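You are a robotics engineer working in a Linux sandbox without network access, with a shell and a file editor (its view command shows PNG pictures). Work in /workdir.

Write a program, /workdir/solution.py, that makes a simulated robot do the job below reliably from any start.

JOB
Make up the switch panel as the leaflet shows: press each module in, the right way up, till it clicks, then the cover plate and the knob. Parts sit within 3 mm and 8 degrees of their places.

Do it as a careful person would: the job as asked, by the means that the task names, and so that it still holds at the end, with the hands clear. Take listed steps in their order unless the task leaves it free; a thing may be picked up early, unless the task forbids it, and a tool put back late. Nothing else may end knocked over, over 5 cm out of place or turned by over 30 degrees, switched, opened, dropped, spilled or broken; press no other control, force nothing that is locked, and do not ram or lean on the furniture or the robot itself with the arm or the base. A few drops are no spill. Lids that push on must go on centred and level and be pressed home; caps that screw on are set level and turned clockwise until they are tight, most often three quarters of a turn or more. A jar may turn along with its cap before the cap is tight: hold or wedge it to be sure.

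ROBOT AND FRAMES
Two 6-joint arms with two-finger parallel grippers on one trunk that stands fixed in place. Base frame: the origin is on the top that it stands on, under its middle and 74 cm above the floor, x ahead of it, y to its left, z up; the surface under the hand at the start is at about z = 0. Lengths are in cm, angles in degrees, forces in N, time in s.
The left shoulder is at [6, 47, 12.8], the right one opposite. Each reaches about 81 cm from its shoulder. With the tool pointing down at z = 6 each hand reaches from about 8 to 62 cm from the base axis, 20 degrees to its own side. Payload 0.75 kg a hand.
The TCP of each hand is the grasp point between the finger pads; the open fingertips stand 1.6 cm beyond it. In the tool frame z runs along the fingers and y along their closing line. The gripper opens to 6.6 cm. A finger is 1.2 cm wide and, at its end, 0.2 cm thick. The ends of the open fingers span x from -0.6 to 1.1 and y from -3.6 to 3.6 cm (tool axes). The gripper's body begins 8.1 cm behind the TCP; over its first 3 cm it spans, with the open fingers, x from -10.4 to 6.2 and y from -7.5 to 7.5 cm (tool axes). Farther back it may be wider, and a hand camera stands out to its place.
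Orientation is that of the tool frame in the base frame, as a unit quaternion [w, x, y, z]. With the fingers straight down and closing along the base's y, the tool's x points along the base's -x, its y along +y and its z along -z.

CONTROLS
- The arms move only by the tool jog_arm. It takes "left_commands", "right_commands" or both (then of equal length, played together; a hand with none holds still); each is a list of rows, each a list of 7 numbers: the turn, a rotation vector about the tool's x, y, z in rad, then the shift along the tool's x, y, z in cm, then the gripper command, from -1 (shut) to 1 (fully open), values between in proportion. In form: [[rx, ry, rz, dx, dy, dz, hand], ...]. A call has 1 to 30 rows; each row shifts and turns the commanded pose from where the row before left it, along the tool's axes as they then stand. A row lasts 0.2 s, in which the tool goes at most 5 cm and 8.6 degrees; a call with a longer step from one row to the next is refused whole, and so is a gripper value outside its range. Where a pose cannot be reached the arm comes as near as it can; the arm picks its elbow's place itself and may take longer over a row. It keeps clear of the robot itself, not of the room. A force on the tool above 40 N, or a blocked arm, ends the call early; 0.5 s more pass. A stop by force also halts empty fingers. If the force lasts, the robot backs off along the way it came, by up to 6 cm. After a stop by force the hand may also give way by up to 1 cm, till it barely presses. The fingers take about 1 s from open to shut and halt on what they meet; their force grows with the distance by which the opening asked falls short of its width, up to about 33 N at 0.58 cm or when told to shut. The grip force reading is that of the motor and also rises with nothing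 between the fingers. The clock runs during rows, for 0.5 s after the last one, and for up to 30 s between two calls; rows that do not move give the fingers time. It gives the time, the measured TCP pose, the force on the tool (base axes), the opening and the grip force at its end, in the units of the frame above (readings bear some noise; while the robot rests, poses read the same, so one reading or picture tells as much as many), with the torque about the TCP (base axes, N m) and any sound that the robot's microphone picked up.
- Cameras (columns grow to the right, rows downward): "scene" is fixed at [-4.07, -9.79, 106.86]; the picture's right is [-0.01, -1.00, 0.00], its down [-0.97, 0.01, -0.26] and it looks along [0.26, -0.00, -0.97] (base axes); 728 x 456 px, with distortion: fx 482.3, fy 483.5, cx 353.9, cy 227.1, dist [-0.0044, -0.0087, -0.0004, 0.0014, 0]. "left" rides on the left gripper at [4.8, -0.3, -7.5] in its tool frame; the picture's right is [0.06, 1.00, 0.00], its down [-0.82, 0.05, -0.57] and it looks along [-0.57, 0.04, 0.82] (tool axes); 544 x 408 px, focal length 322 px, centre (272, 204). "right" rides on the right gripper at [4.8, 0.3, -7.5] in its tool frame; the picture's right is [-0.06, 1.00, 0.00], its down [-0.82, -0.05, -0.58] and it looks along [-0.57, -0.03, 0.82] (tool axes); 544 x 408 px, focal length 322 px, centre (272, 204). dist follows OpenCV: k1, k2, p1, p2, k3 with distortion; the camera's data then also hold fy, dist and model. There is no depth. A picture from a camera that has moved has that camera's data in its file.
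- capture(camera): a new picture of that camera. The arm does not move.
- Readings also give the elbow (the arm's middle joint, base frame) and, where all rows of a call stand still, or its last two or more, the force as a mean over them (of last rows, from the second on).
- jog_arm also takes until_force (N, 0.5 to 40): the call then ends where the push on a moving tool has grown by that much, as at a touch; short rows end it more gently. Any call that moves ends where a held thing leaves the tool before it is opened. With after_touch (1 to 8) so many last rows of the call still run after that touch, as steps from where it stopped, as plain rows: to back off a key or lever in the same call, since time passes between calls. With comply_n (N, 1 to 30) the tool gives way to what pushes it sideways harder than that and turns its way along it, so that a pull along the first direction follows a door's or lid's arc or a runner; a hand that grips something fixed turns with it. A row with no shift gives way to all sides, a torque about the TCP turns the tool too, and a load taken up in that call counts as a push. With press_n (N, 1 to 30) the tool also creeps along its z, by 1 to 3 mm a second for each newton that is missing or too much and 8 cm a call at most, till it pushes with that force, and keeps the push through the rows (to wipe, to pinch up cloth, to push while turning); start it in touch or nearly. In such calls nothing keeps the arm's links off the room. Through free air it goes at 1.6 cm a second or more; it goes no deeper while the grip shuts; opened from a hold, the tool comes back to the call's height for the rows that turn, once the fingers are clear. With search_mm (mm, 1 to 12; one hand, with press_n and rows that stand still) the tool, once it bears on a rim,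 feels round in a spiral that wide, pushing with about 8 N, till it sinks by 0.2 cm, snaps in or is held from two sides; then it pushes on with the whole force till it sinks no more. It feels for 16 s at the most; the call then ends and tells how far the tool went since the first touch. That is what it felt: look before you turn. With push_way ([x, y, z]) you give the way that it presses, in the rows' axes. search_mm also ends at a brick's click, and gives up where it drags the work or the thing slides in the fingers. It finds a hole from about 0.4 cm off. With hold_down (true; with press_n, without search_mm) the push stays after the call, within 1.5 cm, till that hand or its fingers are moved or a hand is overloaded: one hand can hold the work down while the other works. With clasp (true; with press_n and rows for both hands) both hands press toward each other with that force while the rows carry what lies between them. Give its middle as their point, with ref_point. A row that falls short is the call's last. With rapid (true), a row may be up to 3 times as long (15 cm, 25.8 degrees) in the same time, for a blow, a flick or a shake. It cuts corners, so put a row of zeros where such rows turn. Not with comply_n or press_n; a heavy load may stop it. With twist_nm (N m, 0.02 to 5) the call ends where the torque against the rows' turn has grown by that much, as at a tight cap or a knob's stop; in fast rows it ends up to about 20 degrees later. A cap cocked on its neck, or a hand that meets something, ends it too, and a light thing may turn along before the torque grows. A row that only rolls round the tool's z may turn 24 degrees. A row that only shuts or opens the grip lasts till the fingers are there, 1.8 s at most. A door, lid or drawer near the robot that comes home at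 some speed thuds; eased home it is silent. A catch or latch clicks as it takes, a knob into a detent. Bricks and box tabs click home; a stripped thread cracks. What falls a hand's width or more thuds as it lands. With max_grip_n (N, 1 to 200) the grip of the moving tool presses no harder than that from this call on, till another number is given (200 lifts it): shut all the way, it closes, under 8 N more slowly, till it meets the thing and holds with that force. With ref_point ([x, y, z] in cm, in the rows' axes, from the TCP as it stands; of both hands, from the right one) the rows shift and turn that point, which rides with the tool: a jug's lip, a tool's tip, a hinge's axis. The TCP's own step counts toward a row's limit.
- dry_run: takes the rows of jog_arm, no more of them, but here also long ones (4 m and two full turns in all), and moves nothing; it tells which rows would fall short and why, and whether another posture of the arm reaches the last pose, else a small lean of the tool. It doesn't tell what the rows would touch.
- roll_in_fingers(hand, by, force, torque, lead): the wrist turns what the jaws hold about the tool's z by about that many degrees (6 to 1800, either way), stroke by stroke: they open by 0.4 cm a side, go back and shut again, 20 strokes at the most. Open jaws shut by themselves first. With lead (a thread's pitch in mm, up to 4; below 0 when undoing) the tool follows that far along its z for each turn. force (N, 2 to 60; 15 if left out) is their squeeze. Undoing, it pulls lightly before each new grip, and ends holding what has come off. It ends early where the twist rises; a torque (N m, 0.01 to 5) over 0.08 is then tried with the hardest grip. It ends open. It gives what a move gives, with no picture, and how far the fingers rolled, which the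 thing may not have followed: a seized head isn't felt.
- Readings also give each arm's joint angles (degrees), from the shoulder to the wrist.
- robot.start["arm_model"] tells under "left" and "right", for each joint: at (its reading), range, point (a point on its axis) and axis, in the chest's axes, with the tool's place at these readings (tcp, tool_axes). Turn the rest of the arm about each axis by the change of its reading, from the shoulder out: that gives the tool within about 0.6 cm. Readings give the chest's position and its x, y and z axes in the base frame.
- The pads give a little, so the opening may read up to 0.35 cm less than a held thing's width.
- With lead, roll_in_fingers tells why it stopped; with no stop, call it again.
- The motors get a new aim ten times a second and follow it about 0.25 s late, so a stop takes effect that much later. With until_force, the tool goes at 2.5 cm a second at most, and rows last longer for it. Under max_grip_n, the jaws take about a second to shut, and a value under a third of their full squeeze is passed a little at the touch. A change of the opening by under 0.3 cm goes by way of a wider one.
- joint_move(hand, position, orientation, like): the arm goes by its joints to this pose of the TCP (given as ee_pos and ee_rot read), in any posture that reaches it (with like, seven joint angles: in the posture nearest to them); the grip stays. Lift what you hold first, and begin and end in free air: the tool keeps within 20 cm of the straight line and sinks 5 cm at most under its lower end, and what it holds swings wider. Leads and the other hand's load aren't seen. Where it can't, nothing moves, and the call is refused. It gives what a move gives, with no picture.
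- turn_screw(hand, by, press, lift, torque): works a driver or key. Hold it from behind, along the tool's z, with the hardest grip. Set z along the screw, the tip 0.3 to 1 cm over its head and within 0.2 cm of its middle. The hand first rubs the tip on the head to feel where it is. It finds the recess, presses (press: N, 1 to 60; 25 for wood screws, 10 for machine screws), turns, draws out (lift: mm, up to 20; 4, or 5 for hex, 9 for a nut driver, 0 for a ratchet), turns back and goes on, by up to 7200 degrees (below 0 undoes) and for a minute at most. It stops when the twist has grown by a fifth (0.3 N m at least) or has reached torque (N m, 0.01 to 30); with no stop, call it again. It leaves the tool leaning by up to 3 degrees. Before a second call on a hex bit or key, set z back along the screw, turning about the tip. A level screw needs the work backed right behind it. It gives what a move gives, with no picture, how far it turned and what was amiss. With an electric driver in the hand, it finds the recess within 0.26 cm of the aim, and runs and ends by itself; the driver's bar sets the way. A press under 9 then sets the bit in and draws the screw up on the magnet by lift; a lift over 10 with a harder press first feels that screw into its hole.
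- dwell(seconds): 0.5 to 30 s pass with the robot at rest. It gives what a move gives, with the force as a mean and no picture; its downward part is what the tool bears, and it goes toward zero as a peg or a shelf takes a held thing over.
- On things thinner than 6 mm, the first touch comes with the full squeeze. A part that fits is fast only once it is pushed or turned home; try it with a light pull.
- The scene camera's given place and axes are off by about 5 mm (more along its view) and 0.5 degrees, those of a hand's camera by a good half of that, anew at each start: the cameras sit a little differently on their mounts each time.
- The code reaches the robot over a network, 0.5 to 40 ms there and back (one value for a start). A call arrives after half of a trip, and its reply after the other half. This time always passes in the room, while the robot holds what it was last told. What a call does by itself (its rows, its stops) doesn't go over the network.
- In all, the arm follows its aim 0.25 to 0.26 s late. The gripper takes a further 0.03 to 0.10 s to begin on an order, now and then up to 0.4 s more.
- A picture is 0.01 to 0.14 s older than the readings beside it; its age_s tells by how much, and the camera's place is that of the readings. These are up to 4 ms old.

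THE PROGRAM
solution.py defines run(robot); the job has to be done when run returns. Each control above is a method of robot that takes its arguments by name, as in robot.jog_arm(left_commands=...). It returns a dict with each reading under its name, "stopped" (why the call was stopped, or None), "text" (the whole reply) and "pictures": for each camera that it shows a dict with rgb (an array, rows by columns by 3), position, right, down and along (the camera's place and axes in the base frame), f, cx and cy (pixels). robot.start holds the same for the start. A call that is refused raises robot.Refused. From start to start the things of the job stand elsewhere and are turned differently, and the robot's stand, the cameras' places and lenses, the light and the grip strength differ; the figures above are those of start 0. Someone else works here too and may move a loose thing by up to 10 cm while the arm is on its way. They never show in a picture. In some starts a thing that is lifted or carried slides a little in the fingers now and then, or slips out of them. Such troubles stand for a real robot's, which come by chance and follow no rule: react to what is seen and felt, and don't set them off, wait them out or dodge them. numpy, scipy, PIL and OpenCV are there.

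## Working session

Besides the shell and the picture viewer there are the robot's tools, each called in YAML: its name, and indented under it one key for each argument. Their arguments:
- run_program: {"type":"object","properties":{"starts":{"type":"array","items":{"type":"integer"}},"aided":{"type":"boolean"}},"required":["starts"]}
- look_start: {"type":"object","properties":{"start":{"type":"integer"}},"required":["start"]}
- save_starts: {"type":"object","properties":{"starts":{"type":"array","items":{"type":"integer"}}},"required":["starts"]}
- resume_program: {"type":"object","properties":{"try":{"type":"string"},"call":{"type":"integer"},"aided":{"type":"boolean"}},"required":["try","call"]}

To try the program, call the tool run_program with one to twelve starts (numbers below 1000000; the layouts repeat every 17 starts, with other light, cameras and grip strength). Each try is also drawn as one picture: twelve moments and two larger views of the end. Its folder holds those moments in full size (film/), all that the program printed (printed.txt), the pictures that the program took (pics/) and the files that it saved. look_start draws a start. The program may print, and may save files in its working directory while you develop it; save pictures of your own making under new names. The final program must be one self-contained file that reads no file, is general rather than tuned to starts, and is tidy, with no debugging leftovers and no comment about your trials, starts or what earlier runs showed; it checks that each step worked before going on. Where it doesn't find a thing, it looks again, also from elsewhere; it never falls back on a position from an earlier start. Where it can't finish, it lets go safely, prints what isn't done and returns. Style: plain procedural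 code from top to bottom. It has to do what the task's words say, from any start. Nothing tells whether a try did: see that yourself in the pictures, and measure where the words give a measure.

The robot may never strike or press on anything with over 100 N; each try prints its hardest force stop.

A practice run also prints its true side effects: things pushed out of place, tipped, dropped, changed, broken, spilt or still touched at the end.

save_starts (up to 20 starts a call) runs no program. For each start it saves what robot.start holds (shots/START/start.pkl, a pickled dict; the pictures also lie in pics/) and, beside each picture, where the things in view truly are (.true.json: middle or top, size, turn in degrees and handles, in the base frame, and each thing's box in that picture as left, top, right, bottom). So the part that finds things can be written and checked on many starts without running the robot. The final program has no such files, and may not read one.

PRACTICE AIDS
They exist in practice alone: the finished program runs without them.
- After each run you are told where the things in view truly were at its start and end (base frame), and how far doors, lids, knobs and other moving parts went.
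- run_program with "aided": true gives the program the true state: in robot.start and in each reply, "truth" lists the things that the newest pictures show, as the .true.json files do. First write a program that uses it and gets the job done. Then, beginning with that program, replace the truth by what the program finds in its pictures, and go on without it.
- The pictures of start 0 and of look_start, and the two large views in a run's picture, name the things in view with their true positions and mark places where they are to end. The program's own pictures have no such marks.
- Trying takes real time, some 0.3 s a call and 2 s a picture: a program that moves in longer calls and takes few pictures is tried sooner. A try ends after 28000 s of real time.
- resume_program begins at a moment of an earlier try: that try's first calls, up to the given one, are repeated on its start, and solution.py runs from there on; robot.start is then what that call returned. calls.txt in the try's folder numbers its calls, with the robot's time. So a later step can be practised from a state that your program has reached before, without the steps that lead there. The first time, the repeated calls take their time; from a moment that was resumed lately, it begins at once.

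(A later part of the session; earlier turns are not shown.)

run_program:
  starts: [9039,9013,9014,9018,9020,9021,9023,9029,9035,9040,9056]
  aided: false

```text
start 9039: the program ran to its end; ended at 920 s after 657 calls; force stops 0; side effects: none; picture: runs/051_start9039/film.png
truly, at the start (base frame, cm): plain rocker module middle [19.5, 23.7, 1.7], turned -26.0 degrees; plain rocker module middle [6.5, -15.4, 1.7], turned -51.0 degrees; plain rocker module middle [20.4, 39.9, 1.7], turned -81.0 degrees; plain rocker module middle [32.6, 27.6, 1.7], turned -113.0 degrees; red-lit rocker module middle [3.2, -8.9, 1.8], turned -48.0 degrees; blank module middle [3.8, 30.3, 1.5], turned -13.0 degrees; fan regulator module middle [32.7, 8.9, 2.1], turned -18.0 degrees; black charger module middle [21.6, 31.7, 1.5], turned -81.0 degrees; amber lamp module middle [7.9, -31.5, 1.7], turned 10.0 degrees; red-lit rocker module middle [11.9, 23.9, 1.8], turned 64.0 degrees; socket module middle [32.8, 18.5, 1.5], turned -124.0 degrees; red-lit rocker module middle [-3.6, -33.7, 1.8], turned 54.0 degrees; socket module middle [28.2, 33.4, 1.5], turned -178.0 degrees; grey regulator knob middle [29.6, 39.9, 0.8], turned -26.0 degrees; white cover plate middle [25.1, -21.4, 2.0], turned -71.0 degrees; beech plate rest middle [25.1, -21.4, 0.8], turned -71.0 degrees
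truly, at the end (base frame, cm): plain rocker module middle [21.2, 12.9, 4.8], turned -90.0 degrees; plain rocker module middle [21.2, 10.7, 4.8], turned -90.0 degrees; plain rocker module middle [21.2, 6.1, 4.7], turned -90.0 degrees; plain rocker module middle [21.2, 8.4, 4.8], turned -90.0 degrees; red-lit rocker module middle [13.9, 8.4, 4.8], turned -90.0 degrees; blank module middle [21.2, 1.6, 4.5], turned -90.0 degrees; fan regulator module middle [21.1, -1.7, 5.1], turned -91.0 degrees; black charger module middle [13.9, 12.9, 4.5], turned -90.0 degrees; amber lamp module middle [13.9, 10.6, 4.7], turned -90.0 degrees; red-lit rocker module middle [21.2, 3.9, 4.8], turned -90.0 degrees; socket module middle [13.8, -1.8, 4.5], turned -90.0 degrees; red-lit rocker module middle [13.8, 1.6, 4.9], turned -90.0 degrees; socket module middle [13.9, 5.0, 4.5], turned -90.0 degrees; grey regulator knob middle [21.1, -1.7, 6.9], turned -152.0 degrees; white cover plate middle [17.5, 5.0, 5.6], turned -90.0 degrees; beech plate rest middle [25.1, -21.4, 0.8], turned -71.0 degrees

start 9013: the program ran to its end; ended at 844 s after 517 calls; force stops 0; side effects: none; picture: runs/051_start9013/film.png
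truly, at the start (base frame, cm): plain rocker module middle [11.7, 18.4, 1.7], turned 100.0 degrees; plain rocker module middle [14.6, -16.4, 1.7], turned 141.0 degrees; plain rocker module middle [32.0, 43.6, 1.7], turned -99.0 degrees; plain rocker module middle [40.0, 30.2, 1.7], turned -90.0 degrees; red-lit rocker module middle [12.6, -4.6, 1.8], turned 33.0 degrees; blank module middle [24.0, 37.0, 1.5], turned 117.0 degrees; fan regulator module middle [43.7, 22.0, 2.1], turned -87.0 degrees; black charger module middle [29.9, 30.4, 1.5], turned -96.0 degrees; amber lamp module middle [16.5, -24.9, 1.7], turned -40.0 degrees; red-lit rocker module middle [17.2, 25.0, 1.8], turned -159.0 degrees; socket module middle [36.5, 23.1, 1.5], turned -87.0 degrees; red-lit rocker module middle [15.5, -31.8, 1.8], turned 44.0 degrees; socket module middle [41.1, 39.6, 1.5], turned -136.0 degrees; grey regulator knob middle [17.6, 32.3, 0.8], turned -48.0 degrees; white cover plate middle [35.1, -25.9, 2.0], turned -100.0 degrees; beech plate rest middle [35.1, -25.9, 0.8], turned -100.0 degrees
truly, at the end (base frame, cm): plain rocker module middle [31.2, 8.4, 4.7], turned -90.0 degrees; plain rocker module middle [31.2, 6.1, 4.8], turned -90.0 degrees; plain rocker module middle [31.2, 10.6, 4.7], turned -90.0 degrees; plain rocker module middle [31.2, 12.9, 4.7], turned -90.0 degrees; red-lit rocker module middle [31.2, 3.9, 4.8], turned -90.0 degrees; blank module middle [31.2, 1.6, 4.5], turned 90.0 degrees; fan regulator module middle [31.1, -1.7, 5.1], turned -90.0 degrees; black charger module middle [23.9, 12.9, 4.5], turned -90.0 degrees; amber lamp module middle [23.9, 10.6, 4.7], turned -90.0 degrees; red-lit rocker module middle [23.9, 8.4, 4.8], turned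 -90.0 degrees; socket module middle [23.9, 5.0, 4.5], turned -90.0 degrees; red-lit rocker module middle [23.8, 1.6, 4.8], turned -90.0 degrees; socket module middle [23.9, -1.7, 4.5], turned -90.0 degrees; grey regulator knob middle [31.1, -1.7, 6.9], turned 8.0 degrees; white cover plate middle [27.5, 5.0, 5.6], turned -90.0 degrees; beech plate rest middle [35.1, -25.9, 0.8], turned -100.0 degrees

start 9014: the program ran to its end; ended at 987 s after 566 calls; force stops 0; side effects: none; picture: runs/051_start9014/film.png
truly, at the start (base frame, cm): plain rocker module middle [17.4, 8.0, 1.7], turned 1.0 degrees; plain rocker module middle [24.3, -25.3, 1.7], turned 111.0 degrees; plain rocker module middle [32.6, 24.7, 1.7], turned 92.0 degrees; plain rocker module middle [39.5, 16.2, 1.7], turned 83.0 degrees; red-lit rocker module middle [11.7, -20.6, 1.8], turned -166.0 degrees; blank module middle [22.9, 32.2, 1.5], turned 18.0 degrees; fan regulator module middle [42.6, 5.9, 2.1], turned 106.0 degrees; black charger module middle [21.9, 21.0, 1.5], turned -97.0 degrees; red-lit rocker module middle [6.7, 10.8, 1.8], turned 65.0 degrees; socket module middle [31.2, 13.7, 1.5], turned -96.0 degrees; red-lit rocker module middle [28.5, -49.8, 1.8], turned 25.0 degrees; socket module middle [42.0, 26.1, 1.5], turned 158.0 degrees; grey regulator knob middle [29.7, 29.2, 0.8], turned 107.0 degrees; white cover plate middle [37.6, -33.4, 2.0], turned -88.0 degrees; leaflet middle [60.3, -7.1, 13.3], turned -95.0 degrees; beech plate rest middle [37.6, -33.4, 0.8], turned -88.0 degrees
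truly, at the end (base frame, cm): plain rocker module middle [31.2, -1.6, 4.8], turned -90.0 degrees; plain rocker module middle [31.2, -3.9, 4.7], turned -90.0 degrees; plain rocker module middle [31.2, 0.6, 4.8], turned -90.0 degrees; plain rocker module middle [31.2, 2.9, 4.7], turned -90.0 degrees; red-lit rocker module middle [31.2, -6.1, 4.8], turned -90.0 degrees; blank module middle [31.2, -8.4, 4.6], turned -90.0 degrees; fan regulator module middle [31.1, -11.7, 5.1], turned -90.0 degrees; black charger module middle [23.9, 2.9, 4.5], turned -90.0 degrees; amber lamp module middle [23.9, 0.6, 4.7], turned -90.0 degrees; red-lit rocker module middle [23.9, -8.4, 4.8], turned -90.0 degrees; socket module middle [23.9, -5.0, 4.5], turned -90.0 degrees; red-lit rocker module middle [23.9, -1.6, 4.8], turned -90.0 degrees; socket module middle [23.9, -11.7, 4.5], turned -90.0 degrees; grey regulator knob middle [31.1, -11.7, 6.9], turned -5.0 degrees; white cover plate middle [27.5, -5.0, 5.6], turned 90.0 degrees; beech plate rest middle [37.6, -33.4, 0.8], turned -88.0 degrees

start 9018: the program ran to its end; ended at 1042 s after 897 calls; force stops 0; side effects: none; picture: runs/051_start9018/film.png
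truly, at the start (base frame, cm): plain rocker module middle [22.0, 8.0, 1.7], turned 176.0 degrees; plain rocker module middle [7.0, -34.8, 1.7], turned -11.0 degrees; plain rocker module middle [15.0, 24.2, 1.7], turned -119.0 degrees; plain rocker module middle [36.6, 17.5, 1.7], turned 84.0 degrees; red-lit rocker module middle [2.5, -20.8, 1.8], turned 90.0 degrees; blank module middle [22.8, 19.4, 1.5], turned -87.0 degrees; fan regulator module middle [39.0, 9.0, 2.1], turned -63.0 degrees; black charger module middle [29.3, 11.6, 1.5], turned 172.0 degrees; amber lamp module middle [12.8, -29.4, 1.7], turned -116.0 degrees; red-lit rocker module middle [3.3, 11.4, 1.8], turned 65.0 degrees; socket module middle [37.7, -1.3, 1.5], turned -174.0 degrees; red-lit rocker module middle [-4.0, -37.4, 1.8], turned -179.0 degrees; socket module middle [35.3, 24.9, 1.5], turned 171.0 degrees; grey regulator knob middle [8.8, 17.4, 0.8], turned -133.0 degrees; white cover plate middle [29.2, -35.7, 2.0], turned -87.0 degrees; beech plate rest middle [29.2, -35.7, 0.8], turned -87.0 degrees
truly, at the end (base frame, cm): plain rocker module middle [26.2, -4.4, 4.8], turned -90.0 degrees; plain rocker module middle [26.2, -8.9, 4.7], turned -90.0 degrees; plain rocker module middle [26.2, -2.1, 4.8], turned -90.0 degrees; plain rocker module middle [26.2, -6.6, 4.8], turned -90.0 degrees; red-lit rocker module middle [18.9, -6.6, 4.8], turned -90.0 degrees; blank module middle [26.2, -13.4, 4.5], turned -90.0 degrees; fan regulator module middle [26.1, -16.8, 5.1], turned -90.0 degrees; black charger module middle [18.9, -2.1, 4.5], turned -90.0 degrees; amber lamp module middle [18.9, -4.4, 4.7], turned -90.0 degrees; red-lit rocker module middle [26.1, -11.1, 4.9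], turned -91.0 degrees; socket module middle [18.8, -10.0, 4.5], turned -90.0 degrees; red-lit rocker module middle [18.8, -13.4, 4.8], turned -90.0 degrees; socket module middle [18.9, -16.7, 4.5], turned -89.0 degrees; grey regulator knob middle [26.1, -16.8, 6.9], turned -134.0 degrees; white cover plate middle [22.5, -10.0, 5.6], turned 90.0 degrees; beech plate rest middle [29.2, -35.7, 0.8], turned -87.0 degrees

start 9020: the program ran to its end; ended at 891 s after 539 calls; force stops 0; side effects: none; picture: runs/051_start9020/film.png
truly, at the start (base frame, cm): plain rocker module middle [11.8, 0.2, 1.7], turned -75.0 degrees; plain rocker module middle [15.7, -21.3, 1.7], turned 136.0 degrees; plain rocker module middle [26.3, 35.4, 1.7], turned -143.0 degrees; plain rocker module middle [29.4, 25.9, 1.7], turned -105.0 degrees; red-lit rocker module middle [23.2, -19.9, 1.8], turned -41.0 degrees; blank module middle [4.8, 15.8, 1.5], turned -135.0 degrees; fan regulator module middle [41.5, 6.6, 2.1], turned -94.0 degrees; black charger module middle [35.6, 22.2, 1.5], turned -156.0 degrees; amber lamp module middle [11.5, -28.1, 1.7], turned -88.0 degrees; red-lit rocker module middle [13.0, 18.3, 1.8], turned -133.0 degrees; socket module middle [29.5, 13.1, 1.5], turned -91.0 degrees; red-lit rocker module middle [6.7, -35.2, 1.8], turned -111.0 degrees; socket module middle [42.3, 27.1, 1.5], turned 129.0 degrees; grey regulator knob middle [11.1, 25.0, 0.8], turned -112.0 degrees; white cover plate middle [34.4, -36.5, 2.0], turned -85.0 degrees; beech plate rest middle [34.4, -36.5, 0.8], turned -85.0 degrees
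truly, at the end (base frame, cm): plain rocker module middle [31.2, -1.6, 4.7], turned -90.0 degrees; plain rocker module middle [31.2, -3.9, 4.8], turned -90.0 degrees; plain rocker module middle [31.2, 0.6, 4.8], turned -90.0 degrees; plain rocker module middle [31.2, 2.9, 4.8], turned -90.0 degrees; red-lit rocker module middle [31.2, -6.1, 4.8], turned -90.0 degrees; blank module middle [31.2, -8.4, 4.5], turned -90.0 degrees; fan regulator module middle [31.1, -11.8, 5.1], turned -90.0 degrees; black charger module middle [23.9, 2.9, 4.6], turned -90.0 degrees; amber lamp module middle [23.9, 0.6, 4.7], turned -90.0 degrees; red-lit rocker module middle [23.8, -1.7, 4.8], turned -90.0 degrees; socket module middle [23.8, -5.0, 4.5], turned -90.0 degrees; red-lit rocker module middle [23.9, -8.4, 4.8], turned -90.0 degrees; socket module middle [23.9, -11.8, 4.5], turned -90.0 degrees; grey regulator knob middle [31.1, -11.8, 6.9], turned -49.0 degrees; white cover plate middle [27.5, -5.0, 5.6], turned 90.0 degrees; beech plate rest middle [34.4, -36.5, 0.8], turned -85.0 degrees

start 9021: the program ran to its end; ended at 820 s after 540 calls; force stops 0; side effects: none; picture: runs/051_start9021/film.png
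truly, at the start (base frame, cm): plain rocker module middle [12.9, 21.2, 1.7], turned -103.0 degrees; plain rocker module middle [23.1, -13.7, 1.7], turned 125.0 degrees; plain rocker module middle [35.2, 40.4, 1.7], turned -174.0 degrees; plain rocker module middle [47.1, 31.2, 1.7], turned 112.0 degrees; red-lit rocker module middle [7.9, -4.7, 1.8], turned 11.0 degrees; blank module middle [24.9, 33.0, 1.5], turned -60.0 degrees; fan regulator module middle [41.7, 23.8, 2.1], turned -78.0 degrees; black charger module middle [20.7, 22.8, 1.5], turned -73.0 degrees; amber lamp module middle [9.5, -26.2, 1.7], turned -94.0 degrees; red-lit rocker module middle [11.7, 27.4, 1.8], turned 66.0 degrees; socket module middle [33.7, 20.3, 1.5], turned -168.0 degrees; red-lit rocker module middle [23.7, -34.6, 1.8], turned 37.0 degrees; socket module middle [45.8, 40.6, 1.5], turned -79.0 degrees; grey regulator knob middle [23.1, 39.4, 0.8], turned 154.0 degrees; white cover plate middle [36.6, -18.8, 2.0], turned -93.0 degrees; beech plate rest middle [36.6, -18.8, 0.8], turned -93.0 degrees
truly, at the end (base frame, cm): plain rocker module middle [31.2, 12.9, 4.8], turned -90.0 degrees; plain rocker module middle [31.2, 6.1, 4.8], turned -90.0 degrees; plain rocker module middle [31.2, 10.6, 4.7], turned -90.0 degrees; plain rocker module middle [31.2, 8.4, 4.7], turned -90.0 degrees; red-lit rocker module middle [23.8, 8.4, 4.8], turned -90.0 degrees; blank module middle [31.2, 1.6, 4.6], turned -90.0 degrees; fan regulator module middle [31.1, -1.8, 5.1], turned -90.0 degrees; black charger module middle [23.9, 12.9, 4.5], turned -90.0 degrees; amber lamp module middle [23.9, 10.6, 4.8], turned -90.0 degrees; red-lit rocker module middle [31.2, 3.9, 4.8], turned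 -90.0 degrees; socket module middle [23.8, -1.8, 4.5], turned -89.0 degrees; red-lit rocker module middle [23.9, 1.6, 4.8], turned -90.0 degrees; socket module middle [23.8, 5.0, 4.5], turned -90.0 degrees; grey regulator knob middle [31.1, -1.7, 6.9], turned 96.0 degrees; white cover plate middle [27.5, 5.0, 5.6], turned -90.0 degrees; beech plate rest middle [36.6, -18.8, 0.8], turned -93.0 degrees

start 9023: the program ran to its end; ended at 1008 s after 590 calls; force stops 0; side effects: none; picture: runs/051_start9023/film.png
truly, at the start (base frame, cm): plain rocker module middle [5.0, 10.7, 1.7], turned 73.0 degrees; plain rocker module middle [5.2, -13.5, 1.7], turned 63.0 degrees; plain rocker module middle [23.9, 32.3, 1.7], turned 52.0 degrees; plain rocker module middle [36.0, 25.1, 1.7], turned -121.0 degrees; red-lit rocker module middle [22.8, -23.4, 1.8], turned 64.0 degrees; blank module middle [14.9, 26.7, 1.5], turned -159.0 degrees; fan regulator module middle [35.9, 11.0, 2.1], turned -87.0 degrees; black charger module middle [23.8, 24.9, 1.5], turned 31.0 degrees; amber lamp module middle [0.7, -29.4, 1.7], turned 92.0 degrees; red-lit rocker module middle [13.4, 16.6, 1.8], turned 54.0 degrees; socket module middle [21.7, 15.6, 1.5], turned 166.0 degrees; red-lit rocker module middle [21.8, -33.8, 1.8], turned -56.0 degrees; socket module middle [41.4, 34.3, 1.5], turned 121.0 degrees; grey regulator knob middle [-0.2, 27.6, 0.8], turned -167.0 degrees; white cover plate middle [38.8, -32.2, 2.0], turned -88.0 degrees; beech plate rest middle [38.8, -32.2, 0.8], turned -88.0 degrees
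truly, at the end (base frame, cm): plain rocker module middle [26.2, -1.6, 4.8], turned -90.0 degrees; plain rocker module middle [26.2, 0.6, 4.8], turned -90.0 degrees; plain rocker module middle [26.2, 2.9, 4.7], turned -90.0 degrees; plain rocker module middle [26.2, -3.9, 4.8], turned -90.0 degrees; red-lit rocker module middle [18.9, -8.4, 4.8], turned -90.0 degrees; blank module middle [26.2, -8.4, 4.6], turned -90.0 degrees; fan regulator module middle [26.1, -11.8, 5.1], turned -90.0 degrees; black charger module middle [18.9, 2.9, 4.5], turned -90.0 degrees; amber lamp module middle [18.9, 0.6, 4.7], turned 90.0 degrees; red-lit rocker module middle [18.9, -1.7, 4.8], turned -90.0 degrees; socket module middle [18.8, -11.7, 4.5], turned -90.0 degrees; red-lit rocker module middle [26.2, -6.1, 4.8], turned -90.0 degrees; socket module middle [18.8, -5.0, 4.5], turned -90.0 degrees; grey regulator knob middle [26.1, -11.8, 6.9], turned -73.0 degrees; white cover plate middle [22.5, -5.0, 5.6], turned 90.0 degrees; beech plate rest middle [38.8, -32.2, 0.8], turned -88.0 degrees

start 9029: the program ran to its end; ended at 1027 s after 602 calls; force stops 0; side effects: none; picture: runs/051_start9029/film.png
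truly, at the start (base frame, cm): plain rocker module middle [29.6, 11.6, 1.7], turned 100.0 degrees; plain rocker module middle [18.3, -29.1, 1.7], turned -2.0 degrees; plain rocker module middle [43.0, 30.2, 1.7], turned -61.0 degrees; plain rocker module middle [47.2, 22.5, 1.7], turned 64.0 degrees; red-lit rocker module middle [15.6, -18.9, 1.8], turned 93.0 degrees; blank module middle [28.8, 29.2, 1.5], turned 110.0 degrees; fan regulator module middle [39.3, 19.7, 2.1], turned -145.0 degrees; black charger module middle [20.7, 21.0, 1.5], turned -106.0 degrees; amber lamp module middle [7.0, -31.3, 1.7], turned -104.0 degrees; red-lit rocker module middle [8.9, 12.7, 1.8], turned -169.0 degrees; socket module middle [38.8, 11.6, 1.5], turned -101.0 degrees; socket module middle [56.6, 22.8, 1.5], turned 129.0 degrees; grey regulator knob middle [29.1, 21.2, 0.8], turned 100.0 degrees; white cover plate middle [36.2, -33.1, 2.0], turned -100.0 degrees; leaflet middle [59.2, -12.4, 13.3], turned -96.0 degrees; beech plate rest middle [36.2, -33.1, 0.8], turned -100.0 degrees
truly, at the end (base frame, cm): plain rocker module middle [31.2, -3.9, 4.8], turned -90.0 degrees; plain rocker module middle [31.2, -1.6, 4.8], turned -90.0 degrees; plain rocker module middle [31.2, 2.9, 4.8], turned -90.0 degrees; plain rocker module middle [31.2, 0.6, 4.7], turned -90.0 degrees; red-lit rocker module middle [31.2, -6.1, 4.8], turned -90.0 degrees; blank module middle [31.2, -8.4, 4.5], turned 90.0 degrees; fan regulator module middle [31.2, -11.7, 5.1], turned -90.0 degrees; black charger module middle [23.9, 2.9, 4.5], turned -90.0 degrees; amber lamp module middle [23.9, 0.6, 4.7], turned -90.0 degrees; red-lit rocker module middle [23.9, -1.6, 4.8], turned -90.0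 degrees; socket module middle [23.9, -5.0, 4.5], turned -90.0 degrees; red-lit rocker module middle [23.9, -8.4, 4.8], turned -90.0 degrees; socket module middle [23.9, -11.7, 4.5], turned -90.0 degrees; grey regulator knob middle [31.2, -11.7, 6.9], turned 9.0 degrees; white cover plate middle [27.5, -5.0, 5.6], turned -90.0 degrees; beech plate rest middle [36.2, -33.1, 0.8], turned -100.0 degrees

start 9035: the program ran to its end; ended at 1126 s after 869 calls; force stops 0; side effects: none; picture: runs/051_start9035/film.png
truly, at the start (base frame, cm): plain rocker module middle [22.0, 8.0, 1.7], turned 176.0 degrees; plain rocker module middle [7.0, -34.8, 1.7], turned -11.0 degrees; plain rocker module middle [15.0, 24.2, 1.7], turned -119.0 degrees; plain rocker module middle [36.6, 17.5, 1.7], turned 84.0 degrees; red-lit rocker module middle [2.5, -20.8, 1.8], turned 90.0 degrees; blank module middle [22.8, 19.4, 1.5], turned -87.0 degrees; fan regulator module middle [39.0, 9.0, 2.1], turned -63.0 degrees; black charger module middle [29.3, 11.6, 1.5], turned 172.0 degrees; amber lamp module middle [12.8, -29.4, 1.7], turned -116.0 degrees; red-lit rocker module middle [3.3, 11.4, 1.8], turned 65.0 degrees; socket module middle [37.7, -1.3, 1.5], turned -174.0 degrees; red-lit rocker module middle [-4.0, -37.4, 1.8], turned -179.0 degrees; socket module middle [35.3, 24.9, 1.5], turned 171.0 degrees; grey regulator knob middle [8.8, 17.4, 0.8], turned -133.0 degrees; white cover plate middle [29.2, -35.7, 2.0], turned -87.0 degrees; beech plate rest middle [29.2, -35.7, 0.8], turned -87.0 degrees
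truly, at the end (base frame, cm): plain rocker module middle [26.2, -4.4, 4.7], turned -90.0 degrees; plain rocker module middle [26.2, -8.9, 4.8], turned -90.0 degrees; plain rocker module middle [26.2, -2.1, 4.8], turned -90.0 degrees; plain rocker module middle [26.2, -6.6, 4.8], turned -90.0 degrees; red-lit rocker module middle [18.9, -6.6, 4.8], turned -90.0 degrees; blank module middle [26.2, -13.4, 4.6], turned -90.0 degrees; fan regulator module middle [26.1, -16.8, 5.1], turned -90.0 degrees; black charger module middle [18.9, -2.1, 4.5], turned -90.0 degrees; amber lamp module middle [18.9, -4.4, 4.7], turned -90.0 degrees; red-lit rocker module middle [26.2, -11.1, 4.8], turned -90.0 degrees; socket module middle [18.8, -10.0, 4.5], turned -90.0 degrees; red-lit rocker module middle [18.9, -13.4, 4.8], turned -90.0 degrees; socket module middle [18.9, -16.7, 4.5], turned -90.0 degrees; grey regulator knob middle [26.1, -16.8, 6.9], turned 134.0 degrees; white cover plate middle [22.5, -10.0, 5.6], turned 90.0 degrees; beech plate rest middle [29.2, -35.7, 0.8], turned -87.0 degrees

start 9040: the program ran to its end; ended at 959 s after 577 calls; force stops 0; side effects: none; picture: runs/051_start9040/film.png
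truly, at the start (base frame, cm): plain rocker module middle [5.0, 10.7, 1.7], turned 73.0 degrees; plain rocker module middle [5.2, -13.5, 1.7], turned 63.0 degrees; plain rocker module middle [23.9, 32.3, 1.7], turned 52.0 degrees; plain rocker module middle [36.0, 25.1, 1.7], turned -121.0 degrees; red-lit rocker module middle [22.8, -23.4, 1.8], turned 64.0 degrees; blank module middle [14.9, 26.7, 1.5], turned -159.0 degrees; fan regulator module middle [35.9, 11.0, 2.1], turned -87.0 degrees; black charger module middle [23.8, 24.9, 1.5], turned 31.0 degrees; amber lamp module middle [0.7, -29.4, 1.7], turned 92.0 degrees; red-lit rocker module middle [13.4, 16.6, 1.8], turned 54.0 degrees; socket module middle [21.7, 15.6, 1.5], turned 166.0 degrees; red-lit rocker module middle [21.8, -33.8, 1.8], turned -56.0 degrees; socket module middle [41.4, 34.3, 1.5], turned 121.0 degrees; grey regulator knob middle [-0.2, 27.6, 0.8], turned -167.0 degrees; white cover plate middle [38.8, -32.2, 2.0], turned -88.0 degrees; beech plate rest middle [38.8, -32.2, 0.8], turned -88.0 degrees
truly, at the end (base frame, cm): plain rocker module middle [26.2, -3.9, 4.7], turned -90.0 degrees; plain rocker module middle [26.2, 0.6, 4.7], turned -90.0 degrees; plain rocker module middle [26.2, 2.9, 4.8], turned -90.0 degrees; plain rocker module middle [26.2, -1.6, 4.7], turned -90.0 degrees; red-lit rocker module middle [18.9, -8.4, 4.8], turned -90.0 degrees; blank module middle [26.2, -8.4, 4.5], turned -90.0 degrees; fan regulator module middle [26.1, -11.7, 5.1], turned -90.0 degrees; black charger module middle [18.9, 2.9, 4.5], turned -90.0 degrees; amber lamp module middle [18.9, 0.6, 4.7], turned 90.0 degrees; red-lit rocker module middle [18.9, -1.6, 4.8], turned -90.0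 degrees; socket module middle [18.8, -5.0, 4.5], turned -90.0 degrees; red-lit rocker module middle [26.2, -6.1, 4.8], turned -90.0 degrees; socket module middle [18.9, -11.7, 4.5], turned -90.0 degrees; grey regulator knob middle [26.1, -11.7, 6.9], turned 137.0 degrees; white cover plate middle [22.5, -5.0, 5.6], turned 90.0 degrees; beech plate rest middle [38.8, -32.2, 0.8], turned -88.0 degrees

start 9056: the program ran to its end; ended at 914 s after 745 calls; force stops 0; side effects: none; picture: runs/051_start9056/film.png
truly, at the start (base frame, cm): plain rocker module middle [19.5, 23.7, 1.7], turned -26.0 degrees; plain rocker module middle [6.5, -15.4, 1.7], turned -51.0 degrees; plain rocker module middle [20.4, 39.9, 1.7], turned -81.0 degrees; plain rocker module middle [32.6, 27.6, 1.7], turned -113.0 degrees; red-lit rocker module middle [3.2, -8.9, 1.8], turned -48.0 degrees; blank module middle [3.8, 30.3, 1.5], turned -13.0 degrees; fan regulator module middle [32.7, 8.9, 2.1], turned -18.0 degrees; black charger module middle [21.6, 31.7, 1.5], turned -81.0 degrees; amber lamp module middle [7.9, -31.5, 1.7], turned 10.0 degrees; red-lit rocker module middle [11.9, 23.9, 1.8], turned 64.0 degrees; socket module middle [32.8, 18.5, 1.5], turned -124.0 degrees; red-lit rocker module middle [-3.6, -33.7, 1.8], turned 54.0 degrees; socket module middle [28.2, 33.4, 1.5], turned -178.0 degrees; grey regulator knob middle [29.6, 39.9, 0.8], turned -26.0 degrees; white cover plate middle [25.1, -21.4, 2.0], turned -71.0 degrees; beech plate rest middle [25.1, -21.4, 0.8], turned -71.0 degrees
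truly, at the end (base frame, cm): plain rocker module middle [21.2, 12.9, 4.7], turned -90.0 degrees; plain rocker module middle [21.2, 10.6, 4.8], turned -90.0 degrees; plain rocker module middle [21.2, 6.1, 4.7], turned -90.0 degrees; plain rocker module middle [21.2, 8.4, 4.7], turned -90.0 degrees; red-lit rocker module middle [13.8, 8.4, 4.8], turned -90.0 degrees; blank module middle [21.2, 1.6, 4.5], turned -90.0 degrees; fan regulator module middle [21.1, -1.8, 5.1], turned -90.0 degrees; black charger module middle [13.9, 12.9, 4.5], turned -90.0 degrees; amber lamp module middle [13.9, 10.6, 4.7], turned 90.0 degrees; red-lit rocker module middle [21.2, 3.9, 4.8], turned -90.0 degrees; socket module middle [13.9, -1.7, 4.5], turned -90.0 degrees; red-lit rocker module middle [13.9, 1.6, 4.9], turned -90.0 degrees; socket module middle [13.9, 5.0, 4.5], turned -90.0 degrees; grey regulator knob middle [21.1, -1.8, 6.9], turned -172.0 degrees; white cover plate middle [17.5, 5.0, 5.6], turned -90.0 degrees; beech plate rest middle [25.1, -21.4, 0.8], turned -71.0 degrees
```

```bash
cd /workdir && cmp solution.py runs/051_start9056/solution.py && echo same && python3 -c "import ast;ast.parse(open('solution.py').read());print('parses')" && wc -l solution.py
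```

```text
same
parses
2133 solution.py
```

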